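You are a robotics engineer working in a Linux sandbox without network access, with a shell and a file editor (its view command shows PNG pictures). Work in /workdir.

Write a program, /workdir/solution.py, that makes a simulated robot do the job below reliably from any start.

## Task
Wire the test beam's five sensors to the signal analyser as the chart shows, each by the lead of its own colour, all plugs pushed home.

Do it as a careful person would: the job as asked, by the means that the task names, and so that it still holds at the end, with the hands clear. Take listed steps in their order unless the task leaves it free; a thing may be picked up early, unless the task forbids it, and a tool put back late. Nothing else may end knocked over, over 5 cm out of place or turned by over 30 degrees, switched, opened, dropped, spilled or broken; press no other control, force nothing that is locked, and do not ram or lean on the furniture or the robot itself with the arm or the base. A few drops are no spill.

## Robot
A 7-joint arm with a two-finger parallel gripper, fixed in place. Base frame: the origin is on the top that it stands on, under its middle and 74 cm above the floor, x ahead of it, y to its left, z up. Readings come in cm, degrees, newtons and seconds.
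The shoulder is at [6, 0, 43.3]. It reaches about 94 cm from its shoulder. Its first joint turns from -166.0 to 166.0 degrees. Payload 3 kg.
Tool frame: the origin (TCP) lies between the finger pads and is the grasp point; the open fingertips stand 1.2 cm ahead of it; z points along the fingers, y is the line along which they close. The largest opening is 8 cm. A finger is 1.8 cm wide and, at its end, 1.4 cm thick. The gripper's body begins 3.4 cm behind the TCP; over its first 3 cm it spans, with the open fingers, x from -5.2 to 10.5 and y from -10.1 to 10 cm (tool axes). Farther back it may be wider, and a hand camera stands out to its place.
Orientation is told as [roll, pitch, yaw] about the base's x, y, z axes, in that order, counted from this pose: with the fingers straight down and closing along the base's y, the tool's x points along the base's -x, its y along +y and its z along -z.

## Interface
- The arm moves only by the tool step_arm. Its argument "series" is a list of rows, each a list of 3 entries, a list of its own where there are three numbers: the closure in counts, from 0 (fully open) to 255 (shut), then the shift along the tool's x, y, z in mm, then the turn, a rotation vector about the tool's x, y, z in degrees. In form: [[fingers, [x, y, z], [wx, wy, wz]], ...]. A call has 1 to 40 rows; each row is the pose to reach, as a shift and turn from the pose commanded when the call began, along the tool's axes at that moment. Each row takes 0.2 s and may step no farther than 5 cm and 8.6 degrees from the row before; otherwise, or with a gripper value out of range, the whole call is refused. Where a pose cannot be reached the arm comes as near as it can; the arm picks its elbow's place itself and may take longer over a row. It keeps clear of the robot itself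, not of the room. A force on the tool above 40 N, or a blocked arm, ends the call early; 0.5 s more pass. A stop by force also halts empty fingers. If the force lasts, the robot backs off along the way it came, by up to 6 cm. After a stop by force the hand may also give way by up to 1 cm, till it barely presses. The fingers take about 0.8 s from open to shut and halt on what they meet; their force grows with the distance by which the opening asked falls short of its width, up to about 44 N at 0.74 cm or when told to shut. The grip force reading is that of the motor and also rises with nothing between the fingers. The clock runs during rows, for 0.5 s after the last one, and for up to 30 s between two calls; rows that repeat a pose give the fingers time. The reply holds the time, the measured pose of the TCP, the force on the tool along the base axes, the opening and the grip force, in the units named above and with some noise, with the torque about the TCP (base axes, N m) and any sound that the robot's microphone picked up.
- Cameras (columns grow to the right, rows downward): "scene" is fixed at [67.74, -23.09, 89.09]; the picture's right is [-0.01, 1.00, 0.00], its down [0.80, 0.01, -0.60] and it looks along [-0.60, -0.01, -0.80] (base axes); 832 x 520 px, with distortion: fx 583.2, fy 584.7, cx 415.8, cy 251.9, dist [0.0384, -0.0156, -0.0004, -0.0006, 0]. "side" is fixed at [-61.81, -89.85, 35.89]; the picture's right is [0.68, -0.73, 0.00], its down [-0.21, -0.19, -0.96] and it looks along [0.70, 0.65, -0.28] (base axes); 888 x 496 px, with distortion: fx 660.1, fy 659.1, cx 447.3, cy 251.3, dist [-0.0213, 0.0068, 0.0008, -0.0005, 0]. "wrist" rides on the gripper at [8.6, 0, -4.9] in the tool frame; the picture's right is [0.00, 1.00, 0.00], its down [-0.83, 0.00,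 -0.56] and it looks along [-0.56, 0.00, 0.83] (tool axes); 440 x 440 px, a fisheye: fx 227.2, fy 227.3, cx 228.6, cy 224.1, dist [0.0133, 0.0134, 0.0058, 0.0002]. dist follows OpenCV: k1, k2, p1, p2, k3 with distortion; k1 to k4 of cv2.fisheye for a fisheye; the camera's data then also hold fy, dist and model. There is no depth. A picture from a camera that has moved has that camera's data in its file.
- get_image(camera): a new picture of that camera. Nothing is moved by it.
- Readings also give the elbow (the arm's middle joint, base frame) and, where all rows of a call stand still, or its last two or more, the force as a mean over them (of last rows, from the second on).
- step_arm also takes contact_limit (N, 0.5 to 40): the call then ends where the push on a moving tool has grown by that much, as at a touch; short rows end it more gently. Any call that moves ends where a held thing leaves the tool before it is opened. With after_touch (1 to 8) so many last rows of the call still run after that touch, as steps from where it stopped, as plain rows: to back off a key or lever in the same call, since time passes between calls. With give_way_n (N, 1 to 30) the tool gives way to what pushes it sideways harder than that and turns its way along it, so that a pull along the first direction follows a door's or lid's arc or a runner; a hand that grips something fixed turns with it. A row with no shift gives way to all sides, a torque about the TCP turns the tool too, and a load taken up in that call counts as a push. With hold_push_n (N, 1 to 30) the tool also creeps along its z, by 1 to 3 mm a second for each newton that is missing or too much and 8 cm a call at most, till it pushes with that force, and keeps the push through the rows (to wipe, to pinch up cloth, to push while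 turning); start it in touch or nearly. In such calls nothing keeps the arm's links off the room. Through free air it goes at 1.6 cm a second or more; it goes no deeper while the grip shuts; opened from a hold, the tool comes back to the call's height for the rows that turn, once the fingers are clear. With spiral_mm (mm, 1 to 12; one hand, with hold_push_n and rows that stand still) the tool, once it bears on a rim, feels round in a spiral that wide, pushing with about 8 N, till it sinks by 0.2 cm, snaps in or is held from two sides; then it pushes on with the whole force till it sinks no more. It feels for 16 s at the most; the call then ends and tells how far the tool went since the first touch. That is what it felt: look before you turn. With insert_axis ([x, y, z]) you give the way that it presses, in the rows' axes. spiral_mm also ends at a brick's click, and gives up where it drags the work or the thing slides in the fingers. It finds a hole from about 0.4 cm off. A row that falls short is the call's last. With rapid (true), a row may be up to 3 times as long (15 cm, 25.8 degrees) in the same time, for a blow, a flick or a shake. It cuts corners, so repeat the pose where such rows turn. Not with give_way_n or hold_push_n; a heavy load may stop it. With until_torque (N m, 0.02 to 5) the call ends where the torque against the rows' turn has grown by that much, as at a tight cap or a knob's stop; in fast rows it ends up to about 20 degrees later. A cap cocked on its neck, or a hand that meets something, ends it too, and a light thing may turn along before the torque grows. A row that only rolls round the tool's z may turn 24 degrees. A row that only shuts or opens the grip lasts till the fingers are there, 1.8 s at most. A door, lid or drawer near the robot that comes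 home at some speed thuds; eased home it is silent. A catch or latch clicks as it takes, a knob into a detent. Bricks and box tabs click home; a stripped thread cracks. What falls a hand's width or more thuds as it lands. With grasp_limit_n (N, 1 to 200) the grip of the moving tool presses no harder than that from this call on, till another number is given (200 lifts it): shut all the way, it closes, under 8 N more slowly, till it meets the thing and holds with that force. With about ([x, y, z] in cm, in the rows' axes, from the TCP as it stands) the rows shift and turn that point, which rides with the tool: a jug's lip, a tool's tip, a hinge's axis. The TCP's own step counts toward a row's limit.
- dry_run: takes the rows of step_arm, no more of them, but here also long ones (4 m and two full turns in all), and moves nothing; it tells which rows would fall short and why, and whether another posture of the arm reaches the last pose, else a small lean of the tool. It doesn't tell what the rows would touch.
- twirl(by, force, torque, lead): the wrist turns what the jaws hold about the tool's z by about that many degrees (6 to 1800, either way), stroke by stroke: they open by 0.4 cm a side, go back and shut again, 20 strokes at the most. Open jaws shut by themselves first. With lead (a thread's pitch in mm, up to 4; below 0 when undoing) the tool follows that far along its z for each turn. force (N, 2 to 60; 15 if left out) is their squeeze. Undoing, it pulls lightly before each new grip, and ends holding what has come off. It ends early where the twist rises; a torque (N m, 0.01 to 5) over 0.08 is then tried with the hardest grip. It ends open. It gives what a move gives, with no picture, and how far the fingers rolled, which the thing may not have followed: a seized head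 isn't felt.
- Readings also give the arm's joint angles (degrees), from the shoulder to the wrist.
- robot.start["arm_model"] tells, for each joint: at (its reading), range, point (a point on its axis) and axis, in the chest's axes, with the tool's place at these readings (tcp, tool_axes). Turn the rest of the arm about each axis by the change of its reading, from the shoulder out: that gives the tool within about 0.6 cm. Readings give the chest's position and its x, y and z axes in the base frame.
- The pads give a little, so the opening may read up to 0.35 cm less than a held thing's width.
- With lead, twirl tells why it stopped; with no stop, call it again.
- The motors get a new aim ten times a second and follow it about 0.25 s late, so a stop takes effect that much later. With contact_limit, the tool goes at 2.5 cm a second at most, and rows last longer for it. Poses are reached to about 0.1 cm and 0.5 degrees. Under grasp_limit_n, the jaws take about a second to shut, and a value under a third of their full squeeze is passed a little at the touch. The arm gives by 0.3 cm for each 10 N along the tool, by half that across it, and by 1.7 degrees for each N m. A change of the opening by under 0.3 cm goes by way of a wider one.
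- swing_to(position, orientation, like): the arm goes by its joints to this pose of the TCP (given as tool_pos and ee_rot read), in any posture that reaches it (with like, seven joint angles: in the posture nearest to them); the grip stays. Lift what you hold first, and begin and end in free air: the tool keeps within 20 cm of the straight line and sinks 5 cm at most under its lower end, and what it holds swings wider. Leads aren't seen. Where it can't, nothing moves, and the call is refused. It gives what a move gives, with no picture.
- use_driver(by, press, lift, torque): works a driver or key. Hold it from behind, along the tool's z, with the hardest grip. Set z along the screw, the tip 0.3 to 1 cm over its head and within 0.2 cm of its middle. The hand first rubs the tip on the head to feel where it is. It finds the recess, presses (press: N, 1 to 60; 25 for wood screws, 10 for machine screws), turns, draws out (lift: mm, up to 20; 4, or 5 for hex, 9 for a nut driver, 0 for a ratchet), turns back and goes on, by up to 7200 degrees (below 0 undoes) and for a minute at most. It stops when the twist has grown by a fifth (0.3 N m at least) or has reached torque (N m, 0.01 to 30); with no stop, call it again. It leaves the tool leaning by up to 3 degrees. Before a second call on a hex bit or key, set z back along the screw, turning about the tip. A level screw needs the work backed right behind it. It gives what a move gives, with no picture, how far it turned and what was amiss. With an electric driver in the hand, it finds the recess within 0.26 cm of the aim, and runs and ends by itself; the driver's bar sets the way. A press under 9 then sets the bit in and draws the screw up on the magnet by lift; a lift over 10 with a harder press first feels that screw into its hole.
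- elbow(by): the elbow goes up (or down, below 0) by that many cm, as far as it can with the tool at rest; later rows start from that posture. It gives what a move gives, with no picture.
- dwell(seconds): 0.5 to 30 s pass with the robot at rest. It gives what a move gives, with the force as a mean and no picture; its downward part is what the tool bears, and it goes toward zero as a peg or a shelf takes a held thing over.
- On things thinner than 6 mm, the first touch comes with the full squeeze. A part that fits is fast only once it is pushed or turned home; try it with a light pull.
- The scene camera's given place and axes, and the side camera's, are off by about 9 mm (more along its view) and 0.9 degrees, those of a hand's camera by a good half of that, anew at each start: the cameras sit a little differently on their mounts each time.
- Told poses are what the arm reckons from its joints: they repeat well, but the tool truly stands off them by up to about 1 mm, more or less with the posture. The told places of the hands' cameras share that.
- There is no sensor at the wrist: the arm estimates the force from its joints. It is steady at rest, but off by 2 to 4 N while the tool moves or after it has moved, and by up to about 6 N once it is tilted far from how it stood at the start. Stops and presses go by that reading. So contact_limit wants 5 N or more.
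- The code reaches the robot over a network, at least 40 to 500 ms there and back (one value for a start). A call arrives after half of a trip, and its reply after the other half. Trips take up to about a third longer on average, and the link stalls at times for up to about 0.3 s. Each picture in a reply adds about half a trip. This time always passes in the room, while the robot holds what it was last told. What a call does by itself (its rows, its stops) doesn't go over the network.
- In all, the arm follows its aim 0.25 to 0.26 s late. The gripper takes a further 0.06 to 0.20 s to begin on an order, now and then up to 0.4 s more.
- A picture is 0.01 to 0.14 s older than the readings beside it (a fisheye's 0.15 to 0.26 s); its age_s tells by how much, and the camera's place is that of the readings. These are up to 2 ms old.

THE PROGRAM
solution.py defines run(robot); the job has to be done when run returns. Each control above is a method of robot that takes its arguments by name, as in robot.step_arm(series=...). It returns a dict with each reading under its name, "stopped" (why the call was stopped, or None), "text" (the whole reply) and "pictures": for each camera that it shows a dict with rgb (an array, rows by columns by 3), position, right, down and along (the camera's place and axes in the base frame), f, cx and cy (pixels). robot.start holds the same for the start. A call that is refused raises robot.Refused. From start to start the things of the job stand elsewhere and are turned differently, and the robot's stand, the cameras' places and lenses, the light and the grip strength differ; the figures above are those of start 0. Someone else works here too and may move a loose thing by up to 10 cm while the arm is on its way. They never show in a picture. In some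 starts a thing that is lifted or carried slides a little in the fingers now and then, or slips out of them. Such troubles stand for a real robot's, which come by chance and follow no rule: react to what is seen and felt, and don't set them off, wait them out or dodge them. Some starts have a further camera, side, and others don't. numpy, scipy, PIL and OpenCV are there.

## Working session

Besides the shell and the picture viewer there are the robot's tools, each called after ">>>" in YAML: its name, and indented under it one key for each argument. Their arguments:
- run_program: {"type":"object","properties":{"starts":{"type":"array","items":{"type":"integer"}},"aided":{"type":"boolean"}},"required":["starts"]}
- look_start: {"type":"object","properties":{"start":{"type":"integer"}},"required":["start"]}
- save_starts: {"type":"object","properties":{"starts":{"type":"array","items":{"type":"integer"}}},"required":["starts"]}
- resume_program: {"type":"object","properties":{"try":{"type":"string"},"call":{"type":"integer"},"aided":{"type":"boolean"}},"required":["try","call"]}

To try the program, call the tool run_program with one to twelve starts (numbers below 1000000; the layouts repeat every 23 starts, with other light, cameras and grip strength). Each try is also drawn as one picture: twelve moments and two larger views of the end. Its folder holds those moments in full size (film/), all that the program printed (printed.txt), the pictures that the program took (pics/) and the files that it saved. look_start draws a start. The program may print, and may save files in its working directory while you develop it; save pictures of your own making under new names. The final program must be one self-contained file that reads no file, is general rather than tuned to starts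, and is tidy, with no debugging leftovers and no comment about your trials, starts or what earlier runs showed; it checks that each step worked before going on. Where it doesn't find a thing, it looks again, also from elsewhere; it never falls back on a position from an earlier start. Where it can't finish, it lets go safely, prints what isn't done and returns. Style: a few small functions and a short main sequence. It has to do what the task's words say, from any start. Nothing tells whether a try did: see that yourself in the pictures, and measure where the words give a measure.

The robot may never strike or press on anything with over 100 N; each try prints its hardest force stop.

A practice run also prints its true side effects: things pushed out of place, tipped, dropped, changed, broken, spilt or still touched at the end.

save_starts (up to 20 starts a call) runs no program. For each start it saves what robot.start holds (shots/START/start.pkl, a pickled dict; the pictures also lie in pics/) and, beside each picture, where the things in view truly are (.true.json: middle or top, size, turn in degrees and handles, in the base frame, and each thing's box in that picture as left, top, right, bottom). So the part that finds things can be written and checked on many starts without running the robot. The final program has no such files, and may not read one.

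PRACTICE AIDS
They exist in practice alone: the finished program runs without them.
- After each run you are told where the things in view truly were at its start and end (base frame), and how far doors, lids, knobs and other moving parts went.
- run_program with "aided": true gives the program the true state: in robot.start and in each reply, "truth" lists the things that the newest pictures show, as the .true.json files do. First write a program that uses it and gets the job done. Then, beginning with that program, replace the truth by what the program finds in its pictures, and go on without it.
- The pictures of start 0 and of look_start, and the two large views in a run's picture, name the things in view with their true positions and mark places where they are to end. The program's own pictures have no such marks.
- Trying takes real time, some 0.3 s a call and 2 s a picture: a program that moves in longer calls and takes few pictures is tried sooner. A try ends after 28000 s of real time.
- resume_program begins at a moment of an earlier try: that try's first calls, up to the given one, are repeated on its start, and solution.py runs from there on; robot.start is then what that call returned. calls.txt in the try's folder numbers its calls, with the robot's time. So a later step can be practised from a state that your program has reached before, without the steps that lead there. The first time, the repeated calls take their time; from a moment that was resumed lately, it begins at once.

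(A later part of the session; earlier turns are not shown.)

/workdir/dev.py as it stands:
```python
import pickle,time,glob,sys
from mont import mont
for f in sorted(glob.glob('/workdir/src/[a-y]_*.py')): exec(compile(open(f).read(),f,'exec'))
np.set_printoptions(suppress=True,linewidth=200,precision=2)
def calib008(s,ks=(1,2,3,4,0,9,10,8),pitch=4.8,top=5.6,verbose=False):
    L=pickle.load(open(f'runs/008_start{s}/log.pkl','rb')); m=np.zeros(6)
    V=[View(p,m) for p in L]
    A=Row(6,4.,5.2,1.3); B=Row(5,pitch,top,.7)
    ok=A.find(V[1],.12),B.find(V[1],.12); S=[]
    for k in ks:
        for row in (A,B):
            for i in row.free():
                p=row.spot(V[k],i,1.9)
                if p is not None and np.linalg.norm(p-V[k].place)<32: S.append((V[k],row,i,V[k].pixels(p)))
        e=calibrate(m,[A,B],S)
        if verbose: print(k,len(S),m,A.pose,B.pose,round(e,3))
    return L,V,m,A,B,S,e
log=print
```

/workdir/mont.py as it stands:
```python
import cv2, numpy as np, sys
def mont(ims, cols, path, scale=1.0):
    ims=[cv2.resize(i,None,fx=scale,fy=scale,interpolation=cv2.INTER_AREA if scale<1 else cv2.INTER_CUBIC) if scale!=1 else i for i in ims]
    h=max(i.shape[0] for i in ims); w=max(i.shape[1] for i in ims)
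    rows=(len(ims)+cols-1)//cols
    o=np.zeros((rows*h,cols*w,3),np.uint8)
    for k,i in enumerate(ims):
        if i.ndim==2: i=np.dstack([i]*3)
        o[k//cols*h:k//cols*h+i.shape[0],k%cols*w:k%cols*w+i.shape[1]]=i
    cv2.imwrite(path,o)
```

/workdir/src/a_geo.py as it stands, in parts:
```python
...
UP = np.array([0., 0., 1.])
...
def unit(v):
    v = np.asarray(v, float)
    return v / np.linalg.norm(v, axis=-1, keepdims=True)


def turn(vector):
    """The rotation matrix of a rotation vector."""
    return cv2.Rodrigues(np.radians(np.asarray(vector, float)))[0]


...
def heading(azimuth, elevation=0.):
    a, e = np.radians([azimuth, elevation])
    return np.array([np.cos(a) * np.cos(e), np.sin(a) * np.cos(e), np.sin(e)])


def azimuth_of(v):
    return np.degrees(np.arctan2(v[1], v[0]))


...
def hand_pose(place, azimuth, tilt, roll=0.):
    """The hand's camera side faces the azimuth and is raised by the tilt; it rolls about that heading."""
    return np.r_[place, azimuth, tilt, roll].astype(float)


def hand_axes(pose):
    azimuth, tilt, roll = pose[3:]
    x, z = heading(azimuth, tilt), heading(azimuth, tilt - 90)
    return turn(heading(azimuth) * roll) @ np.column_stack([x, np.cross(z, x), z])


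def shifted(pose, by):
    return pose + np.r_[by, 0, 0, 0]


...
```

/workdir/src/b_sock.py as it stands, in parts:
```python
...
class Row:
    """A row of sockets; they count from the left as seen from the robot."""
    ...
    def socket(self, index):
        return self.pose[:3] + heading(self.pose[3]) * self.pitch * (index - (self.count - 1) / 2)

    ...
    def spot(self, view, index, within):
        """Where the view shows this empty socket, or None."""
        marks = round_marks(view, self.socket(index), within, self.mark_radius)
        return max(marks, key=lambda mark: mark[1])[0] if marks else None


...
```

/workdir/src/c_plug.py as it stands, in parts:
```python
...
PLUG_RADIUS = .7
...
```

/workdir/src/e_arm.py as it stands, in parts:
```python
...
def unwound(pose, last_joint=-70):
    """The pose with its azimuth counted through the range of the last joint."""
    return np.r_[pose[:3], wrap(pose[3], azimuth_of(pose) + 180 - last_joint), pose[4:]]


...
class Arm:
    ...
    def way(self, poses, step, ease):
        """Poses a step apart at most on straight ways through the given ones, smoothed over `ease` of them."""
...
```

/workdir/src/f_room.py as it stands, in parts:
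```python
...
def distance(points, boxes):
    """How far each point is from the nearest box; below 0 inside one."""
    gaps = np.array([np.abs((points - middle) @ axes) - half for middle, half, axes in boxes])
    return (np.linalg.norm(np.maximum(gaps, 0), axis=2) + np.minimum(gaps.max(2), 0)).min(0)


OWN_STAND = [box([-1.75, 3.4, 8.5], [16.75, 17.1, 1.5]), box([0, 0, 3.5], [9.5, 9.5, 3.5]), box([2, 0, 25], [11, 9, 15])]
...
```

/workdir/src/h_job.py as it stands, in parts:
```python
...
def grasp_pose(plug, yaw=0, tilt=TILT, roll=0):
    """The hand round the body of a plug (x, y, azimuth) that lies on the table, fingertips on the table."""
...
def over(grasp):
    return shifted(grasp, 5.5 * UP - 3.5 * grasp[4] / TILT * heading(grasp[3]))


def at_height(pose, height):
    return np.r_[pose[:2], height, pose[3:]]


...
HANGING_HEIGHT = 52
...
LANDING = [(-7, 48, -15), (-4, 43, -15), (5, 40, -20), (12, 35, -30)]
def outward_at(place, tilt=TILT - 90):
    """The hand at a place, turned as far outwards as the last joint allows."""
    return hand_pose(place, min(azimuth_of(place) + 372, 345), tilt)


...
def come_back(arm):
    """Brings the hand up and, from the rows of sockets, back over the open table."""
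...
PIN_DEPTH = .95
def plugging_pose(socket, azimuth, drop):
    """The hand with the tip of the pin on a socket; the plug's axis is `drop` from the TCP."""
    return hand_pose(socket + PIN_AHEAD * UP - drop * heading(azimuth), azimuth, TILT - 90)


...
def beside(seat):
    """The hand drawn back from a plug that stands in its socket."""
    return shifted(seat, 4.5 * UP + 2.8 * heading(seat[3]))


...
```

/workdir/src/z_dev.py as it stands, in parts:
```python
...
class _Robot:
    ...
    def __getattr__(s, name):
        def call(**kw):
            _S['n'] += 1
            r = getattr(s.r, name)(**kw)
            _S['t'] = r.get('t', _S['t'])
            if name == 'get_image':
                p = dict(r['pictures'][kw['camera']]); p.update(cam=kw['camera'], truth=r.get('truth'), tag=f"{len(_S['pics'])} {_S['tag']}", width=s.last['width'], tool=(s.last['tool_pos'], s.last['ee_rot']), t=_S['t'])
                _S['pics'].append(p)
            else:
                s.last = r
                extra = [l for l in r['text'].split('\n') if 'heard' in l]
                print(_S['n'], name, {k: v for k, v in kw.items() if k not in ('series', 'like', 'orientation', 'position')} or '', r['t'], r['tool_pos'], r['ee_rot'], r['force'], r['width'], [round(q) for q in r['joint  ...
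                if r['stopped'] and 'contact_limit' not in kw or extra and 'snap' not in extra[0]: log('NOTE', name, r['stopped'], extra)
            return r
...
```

```bash
mkdir -p /workdir/rod && cd /workdir && cat > rod/rod.py <<'E'
# my own rough model of the leads, for comparing ways to carry them (cm outside, m inside)
import sys; sys.path.insert(0,'/workdir')
from dev import *
import mujoco
from scipy.interpolate import CubicSpline
log=lambda *a:None
snap=lambda *a:None
BGR={'red':(40,40,220),'yellow':(0,200,220),'green':(40,150,40),'blue':(220,90,30),'white':(150,150,150)}
def teardrop(n):
    h=np.array([(0,2),(3,2.1),(7,2.85),(11,3.55),(14.5,3.8),(17.5,3.3),(19.6,1.9),(20.5,0)])
    P=np.vstack([h,h[-2::-1]*[1,-1]]); s=np.r_[0,np.cumsum(np.linalg.norm(np.diff(P,axis=0),axis=1))]
    c=CubicSpline(s,P,bc_type=((1,[1,0]),(1,[-1,0])))(np.linspace(0,s[-1],600)); s=np.r_[0,np.cumsum(np.linalg.norm(np.diff(c,axis=0),axis=1))]
    u=np.linspace(0,s[-1],n+1); return np.column_stack([np.interp(u,s,c[:,0]),np.interp(u,s,c[:,1])])
def S(v,k=.01): return ' '.join(f'{x*k:.6g}' for x in np.ravel(v))
def Q(R): q=Rotation.from_matrix(R).as_quat(); return np.r_[q[3],q[:3]]
def lead_xml(c,mid,az,z,P):
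    n=P['n']; T=teardrop(n); l=np.linalg.norm(T[1]-T[0]); w=P['rho']*9.81; EI=w*(P['Lg']/100)**3; k=EI/(l/100)
    # body frames: x along the cable. plug 0 (root) has its pin along -x; its twin lies to -y, i.e. on the left as seen along the pin
    R=turn([0,0,az+180]); p0=np.r_[mid,z]+R@[0,2,0]
    def plug(sg): return (f'<geom type="capsule" fromto="{S([sg*-.6,0,0,sg*.8,0,0])}" size="0.007" mass="{P["m"]*.9}" condim="6" friction="{P["mu"]} .0005 {P["roll"]}" contype="1" conaffinity="1"/>'
        f'<geom type="capsule" fromto="{S([sg*-2.1,0,0,sg*-1,0,0])}" size="0.002" mass="{P["m"]*.1}" contype="1" conaffinity="1"/>')
    x=f'<body name="{c}0" pos="{S(p0)}" quat="{S(Q(R),1)}"><freejoint/>'+plug(1)
    ang=np.r_[0,np.degrees(np.unwrap(np.arctan2(*np.diff(T,axis=0).T[::-1]))),-180]; d=k*P['damp']
    J=''.join(f'<joint axis="{a}" stiffness="{k*f:.4g}" damping="{d*f:.4g}" armature="{P["arm"]}"/>' for a,f in (('1 0 0',P['tw']),('0 1 0',1),('0 0 1',1)))
    for i in range(n):
        x+=f'<body name="{c}s{i}" pos="{S([2.1 if i==0 else l,0,0])}" euler="0 0 {ang[i+1]-ang[i]}">{J}<geom type="capsule" fromto="{S([0,0,0,l,0,0])}" size="0.002" mass="{P["rho"]*l/100}" contype="3" conaffinity="3" friction="{P["mu"]}"/>'
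    x+=f'<body name="{c}s{n}" pos="{S([l,0,0])}" euler="0 0 {ang[-1]-ang[-2]}">{J}<inertial pos="0 0 0" mass="1e-5" diaginertia="1e-10 1e-10 1e-10"/><body name="{c}1" pos="0.021 0 0" euler="0 0 180">'+plug(1)
    return x+'</body>'*(n+3)
PAR=dict(n=26,rho=.016,Lg=3.,m=.005,tw=1.,mu=.8,roll=.0001,damp=.05,arm=1e-7)
LAY={'red':((-6.8,-19),90),'green':((0,-19),90),'white':((7,-19),90),'blue':((-1,-53),180),'yellow':((-3.6,-61),180)}
CH={'red':1,'yellow':2,'green':0,'blue':5,'white':3}; SN={'red':0,'yellow':1,'green':2,'blue':3,'white':4}
class World(Arm):
    def __init__(s,colours,ana=(22.5,-25.3,-90),dy=0,lay={},**P):
        P={**PAR,**P}; s.P=P; s.colours=colours
        s.analyser,s.beam=Row(6,4.,5.2,1.3),Row(5,4.8,5.6,.7); s.analyser.pose=np.array([ana[0],ana[1]+dy,5.2,ana[2]]); s.beam.pose=np.array([22.5,3.3+dy,5.6,-90])
        def B(n,m,h,e=(0,0,0),t=1): return f'<geom name="{n}" type="box" pos="{S(m)}" size="{S(h)}" quat="{S(Q(turn([0,0,e[2]])@turn([0,e[1],0])),1)}" contype="{t}" conaffinity="{t}" friction="{P["mu"]}"/>'
        s.solids=[('table',[40,-10,-5],[51,66,5],0),('ana',[ana[0],ana[1]+dy,2.6],[12.5,6,2.6],ana[2]),('beam',[22.5,6+dy,3.2],[1.6,15,.4],0),('base',[22.5,6+dy,.5],[4.5,16,.5],0),
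            ('plate',[-1.75,3.4,8.5],[16.75,17.1,1.5],0),('ped',[0,0,3.5],[9.5,9.5,3.5],0),('col',[2,0,25],[10,8,15],0)]+[(f'sn{i}',s.beam.socket(i)-[0,0,1],[1,1,1],0) for i in range(5)]
        G=''.join(B(n,m,h,(0,0,y),2 if n.startswith('sn') else 1) for n,m,h,y in s.solids)+B('chart',[37+7.5+.4,-20,13],[15,20,.5],(0,-60,0))
        H=B('hb',[0,0,-6.4],[2,10,3],t=2)+B('hc',[8.6,0,-6.2],[2,1.3,1.6],t=2)+B('hx',[-3.5,0,-6],[1.7,1.5,1.8],t=2)+B('f0',[0,1.75,-1.1],[.9,.7,2.3],t=2)+B('f1',[0,-1.75,-1.1],[.9,.7,2.3],t=2)
        L=''.join(lead_xml(c,np.add({**LAY,**lay}[c][0],[0,dy]),{**LAY,**lay}[c][1],.72+.45*i*(c in lay),P) for i,c in enumerate(colours))
        E=''.join(f'<weld name="{c}{i}{k}" body1="{b}" body2="{c}{i}" active="false" solref=".006 1" torquescale=".05"/>' for c in colours for i in (0,1) for k,b in (('h','hand'),('w','world')))
        s.m=mujoco.MjModel.from_xml_string(f'<mujoco><option timestep="0.002" integrator="implicitfast" jacobian="sparse" cone="pyramidal"/><size memory="64M"/><default><geom solref=".008 1"/></default><worldbody>{G}<body name="hand" mocap="true">{H}</body>{L}</worldbody><equality>{E}</equality></mujoco>')
        s.d=mujoco.MjData(s.m); s._pose=hand_pose([14,-41,28],180,20); s.film=[]; s.held=None; s.pull=0; s.seated={}
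        s.channels,s.sensors,s.arm=CH,SN,s; s.put(s._pose); s.wait(.5)
    pose=property(lambda s:s._pose.copy()); place=property(lambda s:s._pose[:3].copy()); reply={'joint angles':[0]*6+[-70]}
    def put(s,p): s._pose=p; s.d.mocap_pos[0]=p[:3]/100; s.d.mocap_quat[0]=Q(hand_axes(p))
    def wait(s,t): mujoco.mj_step(s.m,s.d,int(t/.002))
    def move(s,*poses,step=3.5,ease=1):
        for st in s.way(poses,step,ease):
            a=unwound(s._pose); qa,qb=Q(hand_axes(a)),Q(hand_axes(st)); qb*=np.sign(qa@qb)
            for u in np.arange(1,26)/25:
                s.d.mocap_pos[0]=(a[:3]+u*(st[:3]-a[:3]))/100; s.d.mocap_quat[0]=unit(qa+u*(qb-qa)); mujoco.mj_step(s.m,s.d,4)
            s._pose=st
            if s.held and s.seated.get(s.held[0]):
                f=s.d.efc_force[:s.d.ne].reshape(-1,6)[:,:3]; s.pull=max(s.pull,np.linalg.norm(f,axis=1).max())
        s.wait(.3)
    def plug(s,c,i):
        b=s.d.body(f'{c}{i}'); R=b.xmat.reshape(3,3); return b.xpos*100,-R[:,0],R[:,1]*(1 if i else -1)   # place, pin, twin
    def flat(s,c,i): p,a,_=s.plug(c,i); return np.r_[p[:2],azimuth_of(a)]
    def side(s,c,i): p,a,t=s.plug(c,i); return np.degrees(np.arctan2(t@np.cross(UP,a),t[2]))   # +90 twin left, -90 right
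    def weld(s,name,p,R):
        e=s.m.equality(name); e.data[:3]=0; e.data[3:6]=p/100; e.data[6:10]=Q(R); s.d.eq_active[e.id]=1
    def ideal(s,c,i,pin):
        R=s.d.body(f'{c}{i}').xmat.reshape(3,3); return Rotation.align_vectors([pin],[-R[:,0]])[0].as_matrix()@R
    def ghost(s,on):
        for n in ('hb','hc','hx','f0','f1'): g=s.m.geom(n); g.contype[0]=g.conaffinity[0]=0 if on else 2
    def pick(s,c,i,yaw=0):
        f=s.flat(c,i); g=grasp_pose(f,yaw); s.put(over(g)); s.move(g); H=hand_axes(g); pin=heading(g[3])
        s.weld(f'{c}{i}h',(np.r_[f[:2],.7]-g[:3])@H,H.T@s.ideal(c,i,pin)); s.held=c,i; s.wait(.2); s.move(over(g)); return PLUG_RADIUS-g[2]
    def seat(s,row,k,az):
        c,i=s.held; t=plugging_pose(row.socket(k),az,-.85); s.move(shifted(t,1.6*UP),ease=3); s.move(shifted(t,-PIN_DEPTH*UP),step=.8)
        s.weld(f'{c}{i}w',row.socket(k)+1.33*UP,s.ideal(c,i,-UP)); s.d.eq_active[s.m.equality(f'{c}{i}h').id]=0; s.held=None; s.seated[c]=1; row.filled[k]=c
        s.move(beside(s.pose))
    def ends(s,c): return [(s.analyser,CH[c]),(s.beam,SN[c])]
    def line(s,c): return np.array([s.d.body(f'{c}s{i}').xpos*100 for i in range(s.P['n']+1)])
    def gap(s,c):
        L=s.line(c); return distance(np.vstack([L,(L[1:]+L[:-1])/2]),OWN_STAND).min()-.2
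    def stats(s,c): L=s.line(c); return f'{c} centre {L.mean(0).round(1)} top {L[:,2].max():.1f} x {L[:,0].min():.1f}..{L[:,0].max():.1f} gap {s.gap(c):.1f}'
    def shot(s,tag='',k=4.2):
        im=np.full((int(k*(56+30)),int(k*92),3),245,np.uint8)
        top=lambda p:(int(k*(p[1]+70)),int(k*(p[0]+14))); sd=lambda p:(int(k*(p[1]+70)),int(k*(85-p[2]*.9)))
        for n,m,h,y in s.solids[1:]:
            c=np.array([[a,b,1] for a,b in((-1,-1),(1,-1),(1,1),(-1,1))])*h@turn([0,0,y]).T+m; cv2.polylines(im,[np.array([top(p) for p in c])],True,(90,90,90))
            if n in('ana','plate','beam'): cv2.rectangle(im,sd([0,c[:,1].min(),m[2]-h[2]]),sd([0,c[:,1].max(),m[2]+h[2]]),(180,180,180))
        for f in top,sd:
            for c in s.colours:
                cv2.polylines(im,[np.array([f(p) for p in s.line(c)])],False,BGR[c],2,cv2.LINE_AA)
                for i in 0,1: p,a,_=s.plug(c,i); cv2.line(im,f(p-2*a),f(p+1.3*a),BGR[c],5); cv2.line(im,f(p),f(p+2.3*a),(0,0,0),2)
        cv2.putText(im,tag,(3,14),0,.45,(0,0,0),1); cv2.rectangle(im,(0,0),im.shape[1::-1],(0,0,0)); s.film.append(im); return im
def above_of(row,k,az): return shifted(plugging_pose(row.socket(k),az,-.85),8.5*UP-1.5*heading(az))
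def lay(w,spot,above):
    start=unwound(w.pose); middle=np.clip(start[:2]-14*heading(start[3])[:2],[-4,-60],[10,-33])
    w.move(hand_pose([*middle,HANGING_HEIGHT],min(start[3],280),min(start[4],20)),step=2.5,ease=6)
    ways=[outward_at(np.r_[spot[:2],h]-past*heading(spot[2]),t) for past,h,t in LANDING]; ways=[shifted(p,3.5*heading(p[3])) for p in ways]
    w.move(at_height(ways[0],HANGING_HEIGHT-2),step=2,ease=6); w.wait(.5); w.move(*ways[1:],step=1.5,ease=4); w.move(at_height(above,26),above,step=2,ease=4)
def carry13(w,above):
    w.move(at_height(w.pose,13),hand_pose([11,-40,16],290,-20),ease=3); w.move(hand_pose([20,-22,21],340,-45),at_height(above,20),above,step=2.5,ease=3)
E
cat > rod/c1.py <<'E'
from rod import *
F=[]
for P in (dict(Lg=2.5),dict(Lg=3.5),dict(Lg=4.5)):
    t=time.time(); w=World(['green'],**P); c='green'; i=0 if w.side(c,0)<0 else 1
    w.pick(c,i); ab=above_of(w.analyser,0,371); lay(w,np.array([-1.5,-35.8,220]),ab); print(P,'\n above',w.stats(c)); w.seat(w.analyser,0,371); come_back(w); w.shot(str(P)); print(' after',w.stats(c),w.flat(c,1-i),w.side(c,1-i))
    w.pick(c,1-i); carry13(w,above_of(w.beam,2,360)); print(' above',w.stats(c)); w.shot(); w.seat(w.beam,2,360); come_back(w); w.shot(); print(' after',w.stats(c),time.time()-t,w.d.time); F+=w.film
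mont(F,3,'/workdir/v/a.png')
E
cd rod && python c1.py
```

```text
{'Lg': 2.5} 
 above green centre [ 11.3 -23.8   2.7] top 14.1 x -2.5..20.3 gap 1.8
 after green centre [ 11.9 -22.9   0.8] top 6.0 x -2.5..22.7 gap 6.6 [ -4.36 -36.   152.54] 19.302434175099936
 above green centre [18.4 -7.7  3.5] top 14.4 x 13.2..22.5 gap 4.3
 after green centre [18.  -6.8  1.4] top 6.0 x 13.2..22.4 gap 5.3 11.522611618041992 57.20000000002394
{'Lg': 3.5} 
 above green centre [ 11.8 -23.6   2.8] top 14.1 x -1.9..20.3 gap 1.7
 after green centre [ 12.4 -22.7   0.8] top 5.8 x -1.9..22.7 gap 6.6 [ -3.92 -34.72 162.31] -49.2644316894156
 above green centre [18.5 -8.6  4.9] top 14.5 x 14.1..22.5 gap 1.9
 after green centre [17.2 -7.4  1.4] top 5.9 x 9.4..22.8 gap 0.1 10.889882564544678 57.0000000000237
{'Lg': 4.5} 
 above green centre [ 12.2 -23.7   2.9] top 14.1 x -1.6..20.2 gap 1.8
 after green centre [ 12.5 -22.8   0.9] top 5.8 x -1.8..22.3 gap 6.4 [ -3.86 -34.23 174.19] -85.43034495713141
 above green centre [16.9 -6.   3.4] top 14.4 x 9.9..22.7 gap 0.2
 after green centre [17.5 -6.1  2. ] top 6.3 x 9.7..25.7 gap -0.0 10.564637184143066 56.60000000002321
```

View /workdir/v/a.png

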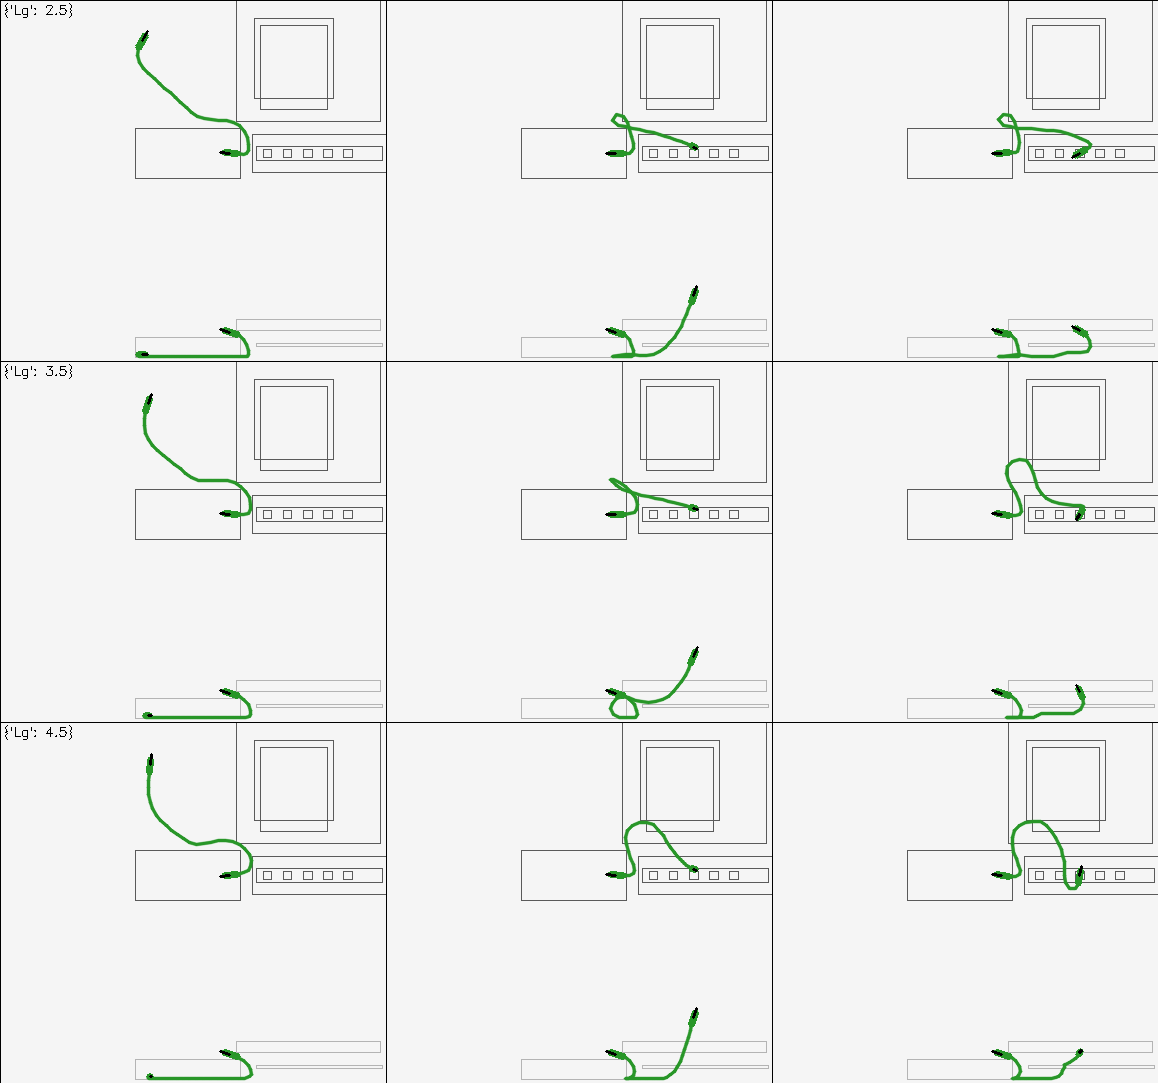

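```bash
cd /workdir/rod && sed -i 's/solref=".006 1" torquescale=".05"/solref=".005 1" solimp=".9999 .9999 .001" torquescale="1"/' rod.py && python c1.py
```

```text
{'Lg': 2.5} 
 above green centre [ 11.4 -24.5   4.4] top 18.1 x -2.0..21.1 gap 3.8
 after green centre [ 10.9 -23.5   1.9] top 8.6 x -2.4..22.5 gap 1.9 [  -3.97  -40.16 -137.16] -76.84992306442074
 above green centre [18.1 -5.4  6.1] top 18.5 x 14.3..22.5 gap 1.9
 after green centre [18.2 -4.5  3.5] top 9.0 x 14.5..22.5 gap 2.4 9.689271926879883 55.600000000021986
{'Lg': 3.5} 
 above green centre [ 11.6 -24.7   4.7] top 18.1 x -0.8..21.1 gap 3.8
 after green centre [ 11.5 -23.2   1.8] top 8.9 x -1.5..22.5 gap 4.3 [  -2.96  -40.85 -132.69] -90.28884747429602
 above green centre [18.  -4.2  6.2] top 18.5 x 13.7..22.5 gap 2.1
 after green centre [18.9 -3.3  3.3] top 9.4 x 13.4..22.5 gap 3.7 9.382453441619873 55.600000000021986
{'Lg': 4.5} 
 above green centre [ 11.4 -24.9   5.2] top 18.2 x 0.0..21.1 gap 3.7
 after green centre [ 11.2 -23.5   2.4] top 9.7 x -0.7..22.5 gap 1.7 [  -1.96  -41.66 -125.98] -79.08255039549738
 above green centre [17.2 -3.9  7.6] top 18.7 x 11.4..22.5 gap 0.0
 after green centre [18.7 -2.6  3.9] top 9.7 x 12.4..22.5 gap 2.7 8.61103367805481 55.40000000002174
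```

View /workdir/v/a.png

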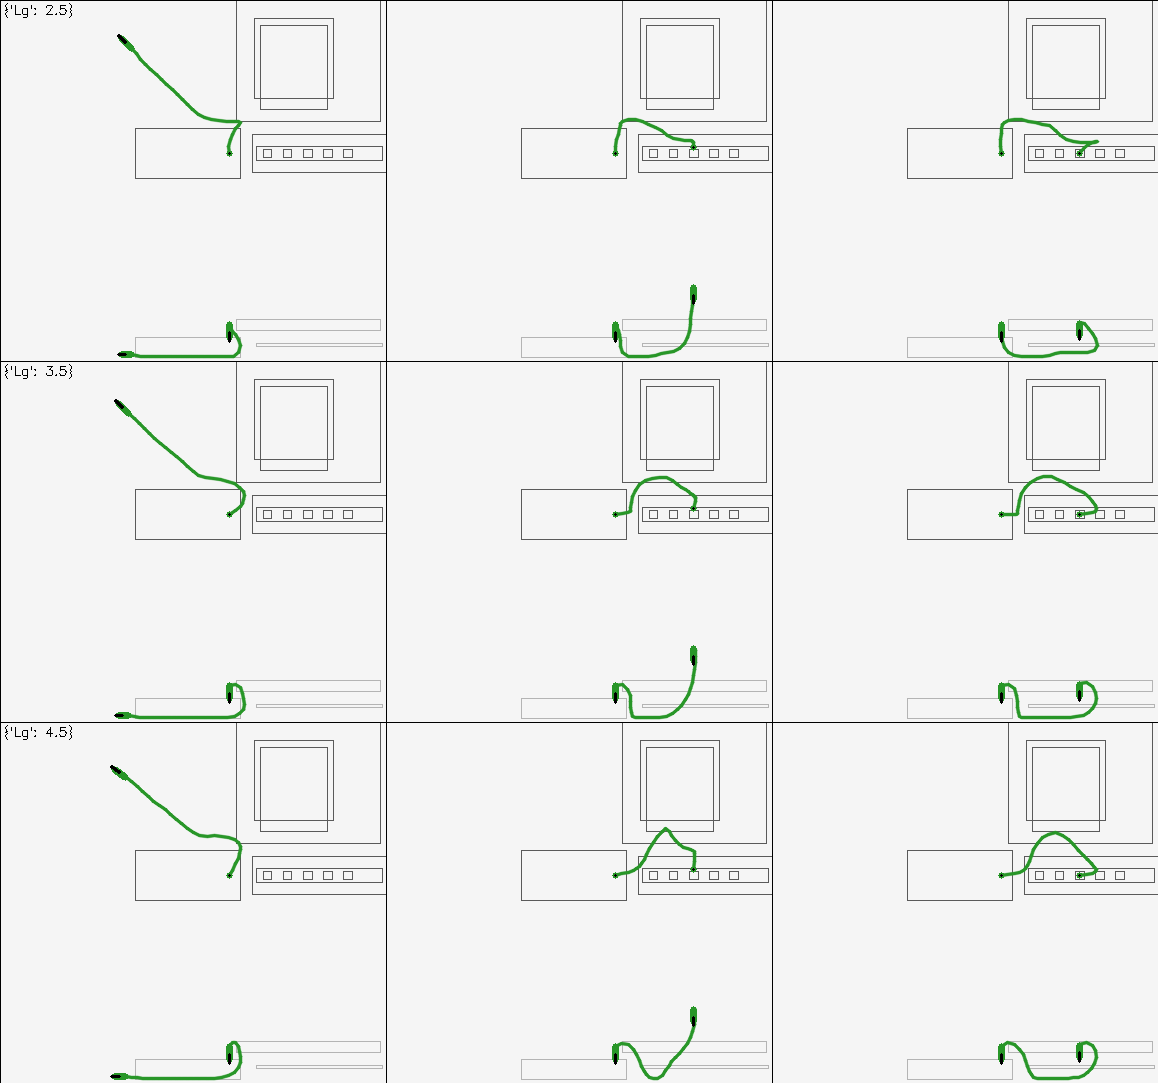

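```bash
cd /workdir/rod && grep -E "after|above|spot" ../runs/013_start0/log.txt | head -5 | cut -c1-200;  cat > c2.py <<'E'
from rod import *
from multiprocessing import Pool
def one(P):
    out=[str(P)]; F=[]
    for c,sd,spot,a1,a2 in (('yellow',1,(0,-45,222),365,370),('green',-1,(-1.5,-35.8,220),371,360),('red',-1,(4.3,-45.5,235),371,380)):
        w=World([c],**P); i=0 if w.side(c,0)*sd>0 else 1
        w.pick(c,i); ab=above_of(w.analyser,CH[c],a1); lay(w,np.array(spot),ab); t0=w.line(c)[:,2].max(); w.seat(w.analyser,CH[c],a1); come_back(w); out.append(f' {t0:.1f} '+w.stats(c)+str(w.flat(c,1-i).round())); w.shot(str(list(P.values())))
        w.pick(c,1-i); carry13(w,above_of(w.beam,SN[c],a2)); t0=w.line(c)[:,2].max(); w.seat(w.beam,SN[c],a2); come_back(w); F.append(w.shot(str(list(P.values())))); out[-1]+=f' | {t0:.1f} '+w.stats(c)[len(c):]
    return '\n'.join(out),F
if __name__=='__main__':
    R=Pool(2).map(one,[dict(Lg=L,tw=t) for L in (6,7.5,9) for t in (.67,2)])
    for o,_ in R: print(o)
    mont([f for _,F in R for f in F],6,'/workdir/v/a.png',.75)
E
time python c2.py
```

```text
[59 c31 p8] spot [  1.89 -45.45 225.  ]
[82 c38 p10] above [ 22.46 -24.28  16.89   1.85 -45.    -0.35] [([8.8, -27.6, 8.2], None, 20.0), ([-3.2, -41.1, 0.9], 82, None), ([21.5, -24.3, 16.2], 1, None)]
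[98 c45 p11] after [ 13.9  -40.97  25.95 -51.05 -44.8    0.35] [([9.0, -27.6, 4.4], None, 10.4), ([-3.2, -41.1, 0.9], 82, None), ([23.1, -24.3, 6.5], 0, None)]
[142 c66 p15] above [ 22.08   8.26  17.36  -0.03 -45.3   -0.07] [([20.4, -7.6, 14.4], None, 20.7), ([21.1, 8.3, 16.5], 7, None), ([23.1, -24.3, 6.5], 0, None)]
[159 c73 p16] after [ 13.93 -41.01  26.   -51.56 -45.1   -0.14] [([20.4, -7.7, 8.6], None, 11.2), ([22.6, 8.2, 7.0], 3, None), ([23.1, -24.3, 6.5], 0, None)]
{'Lg': 6, 'tw': 0.67}
 18.8 yellow centre [  8.  -32.5   3.4] top 10.6 x -10.8..22.5 gap 12.0[ -12.  -40. -166.] | 19.5  centre [21.  -7.1  7. ] top 11.3 x 16.6..24.5 gap 1.8
 18.9 green centre [ 10.6 -21.8   3.6] top 11.0 x -0.8..22.5 gap 0.2[  -2.  -38. -122.] | 19.5  centre [17.9 -6.   5.1] top 10.2 x 11.9..22.5 gap 2.2
 19.0 red centre [ 11.6 -25.6   3.7] top 11.1 x 1.8..22.5 gap 4.7[   1.  -42. -119.] | 19.4  centre [21.5 -1.8  8.2] top 11.2 x 16.9..24.3 gap 1.7
{'Lg': 6, 'tw': 2}
 18.8 yellow centre [  8.2 -32.7   3.6] top 10.8 x -10.9..22.5 gap 12.0[ -12.  -40. -162.] | 19.5  centre [25.9 -8.3  6.1] top 10.7 x 22.4..30.0 gap 7.2
 18.9 green centre [ 10.6 -21.6   3.7] top 11.2 x -0.9..22.5 gap -0.0[  -2.  -38. -124.] | 19.5  centre [ 24.5 -10.    8.4] top 11.2 x 20.8..31.2 gap 5.6
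 19.0 red centre [ 11.7 -25.6   3.8] top 11.2 x 2.3..22.5 gap 4.5[   1.  -43. -119.] | 19.1  centre [20.2 -0.3  5.2] top 9.9 x 18.1..22.5 gap 4.0
{'Lg': 7.5, 'tw': 0.67}
 19.2 yellow centre [  8.  -27.7   4.3] top 11.1 x -5.5..22.5 gap 9.0[  -7.  -40. -144.] | 19.9  centre [20.3 -7.2  7.1] top 10.9 x 16.4..23.2 gap 1.9
 19.4 green centre [ 10.2 -18.3   4.2] top 11.6 x -3.0..22.5 gap 0.1[  -5.  -29. -144.] | 20.3  centre [16.2 -7.8 10.8] top 11.9 x 8.7..22.5 gap -0.6
 19.2 red centre [ 11.3 -27.3   4.2] top 11.6 x 3.5..22.5 gap 6.6[   3.  -46. -113.] | 20.8  centre [19.5 -3.3  9.4] top 11.3 x 15.2..22.5 gap -0.0
{'Lg': 7.5, 'tw': 2}
 19.6 yellow centre [ 11.8 -32.7   4.7] top 12.7 x -3.0..22.5 gap 12.0[  -5.  -45. -139.] | 20.0  centre [25.4 -8.2  7.1] top 11.0 x 22.4..29.6 gap 7.3
 19.5 green centre [ 10.4 -18.5   4.4] top 11.7 x -2.5..22.5 gap 0.1[  -4.  -30. -146.] | 20.1  centre [16.  -7.6 11.2] top 13.9 x 9.7..22.5 gap -1.0
 19.2 red centre [ 11.5 -26.8   4.3] top 11.8 x 4.6..22.5 gap 6.1[   4.  -45. -117.] | 20.0  centre [19.1 -1.3  6.3] top 10.3 x 15.7..22.5 gap 1.7
{'Lg': 9, 'tw': 0.67}
 19.8 yellow centre [ 10.9 -26.6   4.7] top 11.5 x 4.4..22.5 gap 7.5[   3.  -42. -115.] | 20.3  centre [28.5 -7.6 10.9] top 13.1 x 22.5..34.8 gap 7.3
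 19.7 green centre [  9.5 -19.5   4.7] top 12.0 x -2.0..22.5 gap 0.1[  -3.  -34. -136.] | 21.4  centre [16.1 -7.2 12.7] top 16.5 x 8.5..22.5 gap -1.0
 19.7 red centre [ 10.6 -25.4   4.6] top 11.9 x 4.0..22.5 gap 5.2[   3.  -43. -114.] | 21.3  centre [18.3 -3.1 12. ] top 15.2 x 12.3..22.5 gap -0.9
{'Lg': 9, 'tw': 2}
 19.9 yellow centre [ 10.1 -26.6   4.7] top 11.0 x 3.8..22.5 gap 7.8[   3.  -41. -117.] | 20.1  centre [18.  -8.4 14. ] top 17.3 x 12.0..22.5 gap -1.0
 19.7 green centre [  9.3 -19.6   4.6] top 12.1 x -1.3..22.5 gap 0.1[  -3.  -35. -139.] | 20.4  centre [16.6 -7.8 12.6] top 16.1 x 9.9..22.5 gap -1.0
 19.7 red centre [ 10.4 -24.8   4.4] top 11.8 x 4.3..22.5 gap 4.4[   3.  -43. -115.] | 20.4  centre [22.9 -3.2 11.3] top 14.6 x 22.1..25.5 gap 7.0
real	1m11.421s
user	2m21.144s
sys	0m0.163s
```

View /workdir/v/a.png

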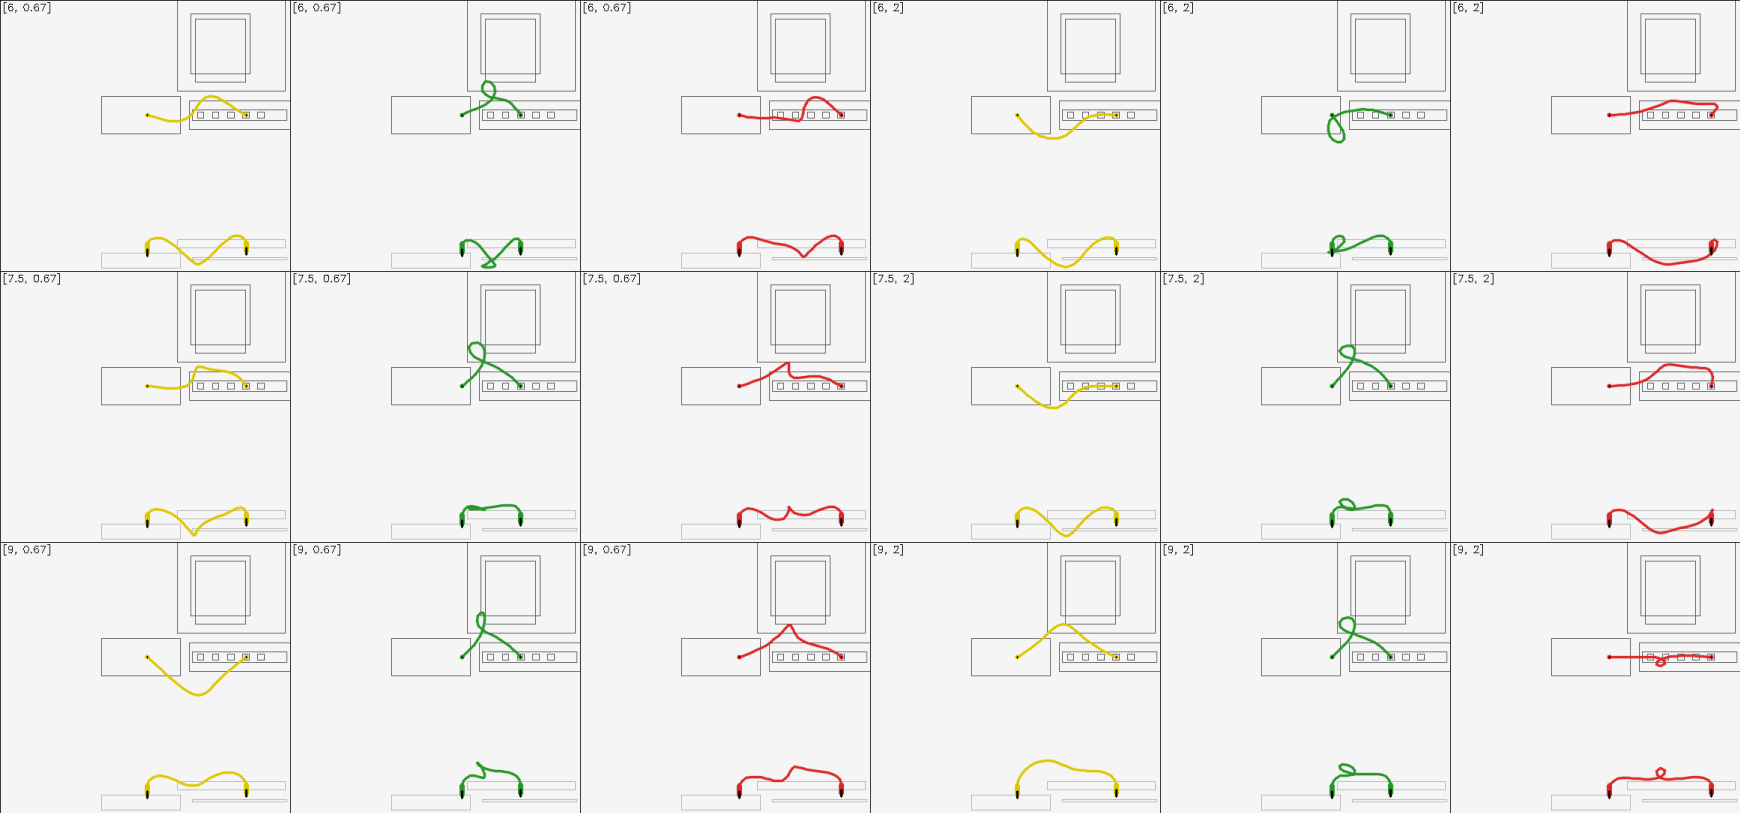

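```bash
cd /workdir/rod && sed -i 's/Lg=3.,m=.005,tw=1./Lg=7.5,m=.005,tw=.67/' rod.py && cat >> rod.py <<'E'
from multiprocessing import Pool
import copy
def vary(k):
    r=np.random.default_rng(k)
    return dict(Lg=r.uniform(6.7,8.5),tw=r.uniform(.6,1.1),m=r.uniform(.003,.009),mu=r.uniform(.5,1),roll=10**r.uniform(-4.5,-3.3),ana=(r.uniform(22,23.4),r.uniform(-26.5,-24),-90+r.normal()*5))
def first_end(w,c,sd,spot,az=None):
    i=0 if w.side(c,0)*sd>0 else 1; az=az or w.analyser.pose[3]+450
    w.pick(c,i); lay(w,np.array(spot,float),above_of(w.analyser,CH[c],az)); w.seat(w.analyser,CH[c],az); come_back(w); return 1-i
def save(w): return copy.copy(w.d),w.m.eq_data.copy(),w._pose.copy(),w.held,dict(w.seated),[dict(r.filled) for r in (w.analyser,w.beam)]
def load(w,S):
    w.d=copy.copy(S[0]); w.m.eq_data[:]=S[1]; w._pose=S[2].copy(); w.held=S[3]; w.seated=dict(S[4]); w.analyser.filled,w.beam.filled=map(dict,S[5]); w.pull=0
def H(x,y,z,az,t=-45,r=0): return hand_pose([x,y,z],az,t,r)
E
cat > c3.py <<'E'
from rod import *
def v1(w,ab): carry13(w,ab)
def v2(w,ab): w.move(at_height(w.pose,13),H(11,-42,16,290,-20),H(28,-38,17,320),H(34,-22,20,335),H(32,-5,18,345),ab,step=2.5,ease=3)
def v3(w,ab): w.move(at_height(w.pose,20),H(12,-32,32,300,-20),H(24,-22,38,335),H(36,-12,34,345),H(36,-3,24,345),ab,step=2.5,ease=3)
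def v4(w,ab): w.move(at_height(w.pose,13),H(11,-40,16,290,-20),H(20,-22,28,340),H(26,0,30,360),H(28,14,20,360),H(27,8,17,360),ab,step=2.5,ease=3)
V=[v1,v2,v3,v4]
def one(a):
    k,sd=a; c='green'; w=World([c],**vary(k)); j=first_end(w,c,sd,(0,-38,222)); o=f'{a} {w.flat(c,j).round()} {w.side(c,j):.0f}'; w.shot(o); w.pick(c,j); S=save(w)
    for v in V:
        load(w,S); v(w,above_of(w.beam,SN[c],360)); w.seat(w.beam,SN[c],360); come_back(w); L=w.line(c); t=f'{v.__name__} gap {w.gap(c):.1f} x {L[:,0].mean():.1f} F {w.pull:.2f}'; o+=' | '+t; w.shot(t)
    return o,w.film
if __name__=='__main__':
    R=Pool(2).map(one,[(k,sd) for sd in (1,) for k in range(6)])
    for o,_ in R: print(o)
    mont([f for _,F in R for f in F],5,'/workdir/v/a.png',.7)
E
time python c3.py
```

```text
(0, 1) [   2.  -36. -120.] -49 | v1 gap -0.4 x 18.0 F 12.12 | v2 gap 7.3 x 27.5 F 12.13 | v3 gap 7.3 x 30.0 F 12.12 | v4 gap 7.3 x 30.0 F 12.12
(1, 1) [  -1.  -36. -126.] -26 | v1 gap -1.1 x 17.8 F 14.13 | v2 gap 6.9 x 27.4 F 14.14 | v3 gap 6.9 x 29.9 F 14.13 | v4 gap 1.9 x 18.1 F 14.15
(2, 1) [  -5.  -35. -138.] -41 | v1 gap -0.4 x 18.2 F 26.76 | v2 gap 2.9 x 20.7 F 26.84 | v3 gap 7.3 x 29.8 F 26.76 | v4 gap 7.3 x 29.8 F 26.76
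(3, 1) [  -2.  -41. -136.] 10 | v1 gap -0.3 x 15.1 F 26.53 | v2 gap 7.3 x 26.9 F 26.53 | v3 gap 7.3 x 26.9 F 26.53 | v4 gap -1.0 x 17.0 F 26.53
(4, 1) [  -3.  -28. -141.] -45 | v1 gap -0.8 x 18.0 F 29.76 | v2 gap 1.4 x 17.8 F 29.76 | v3 gap 7.2 x 30.5 F 29.77 | v4 gap 7.2 x 30.5 F 29.76
(5, 1) [  -2.  -32. -133.] -28 | v1 gap -0.5 x 18.4 F 21.19 | v2 gap 2.4 x 18.8 F 21.18 | v3 gap 7.3 x 30.7 F 21.19 | v4 gap 2.4 x 18.8 F 21.21
real	0m47.993s
user	1m34.488s
sys	0m0.139s
```

View /workdir/v/a.png

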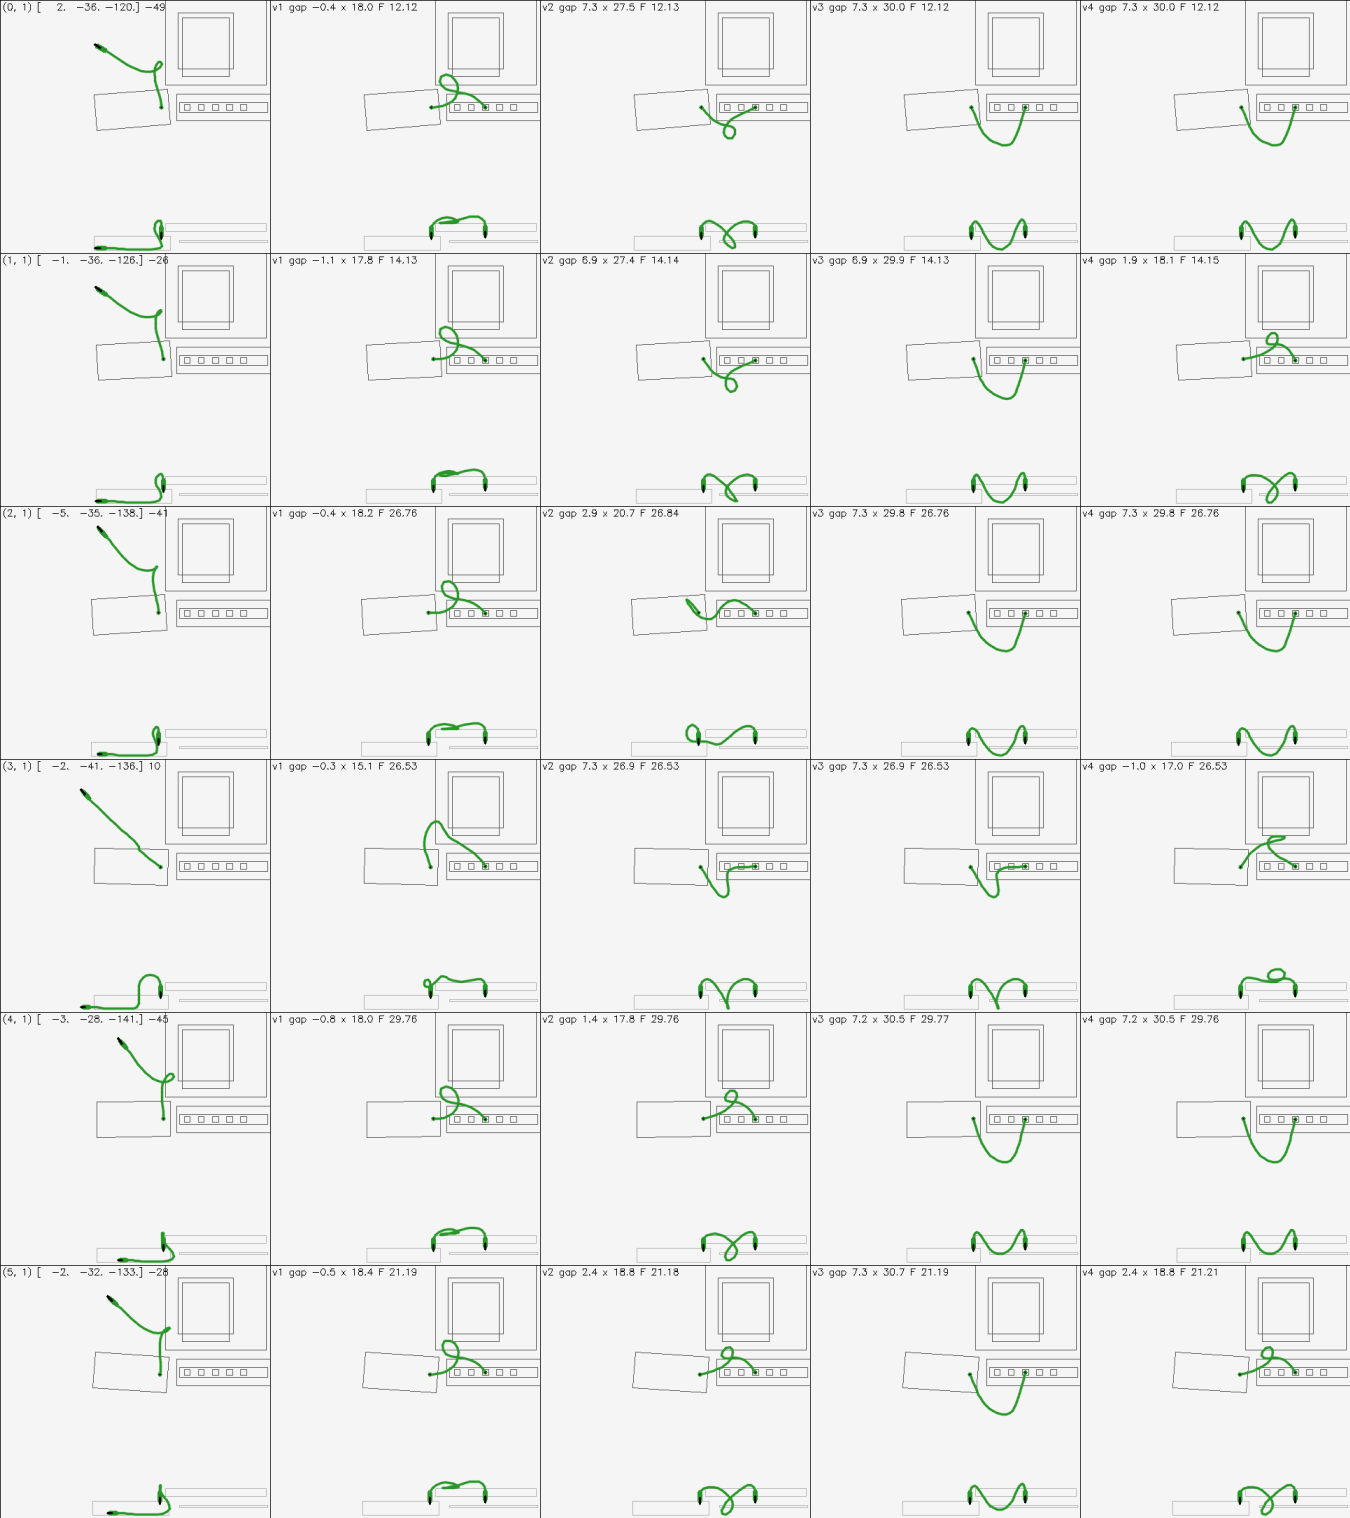

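```bash
cd /workdir && cat > v6.py <<'E'
# table views just after a first end went in
import pickle,sys,cv2,numpy as np
from mont import mont
I=[]
for r in sys.argv[1:]:
    L=pickle.load(open('runs/'+r+'/log.pkl','rb')); seen=set()
    for k,p in enumerate(L[:-1]):
        w=p['tag'].split()
        if p['cam']=='scene' and w[-1]=='after' and w[1] not in seen and p['truth']:
            zs=[t['centre'][2] for t in p['truth'] if t['name']==w[1]+' plug']
            if sum(6<z<7.2 for z in zs)==1 and L[k+1]['cam']=='wrist':
                seen.add(w[1]); i=cv2.resize(L[k+1]['rgb'][30:320,70:400,::-1],None,fx=1.15,fy=1.15); cv2.putText(i,r+' '+w[1],(5,20),0,.55,(0,255,255),2); I.append(i)
mont(I,5,'v/a.png')
E
python v6.py 013_start0 013_start12 013_start19 013_start2
```

```text
(no output)
```

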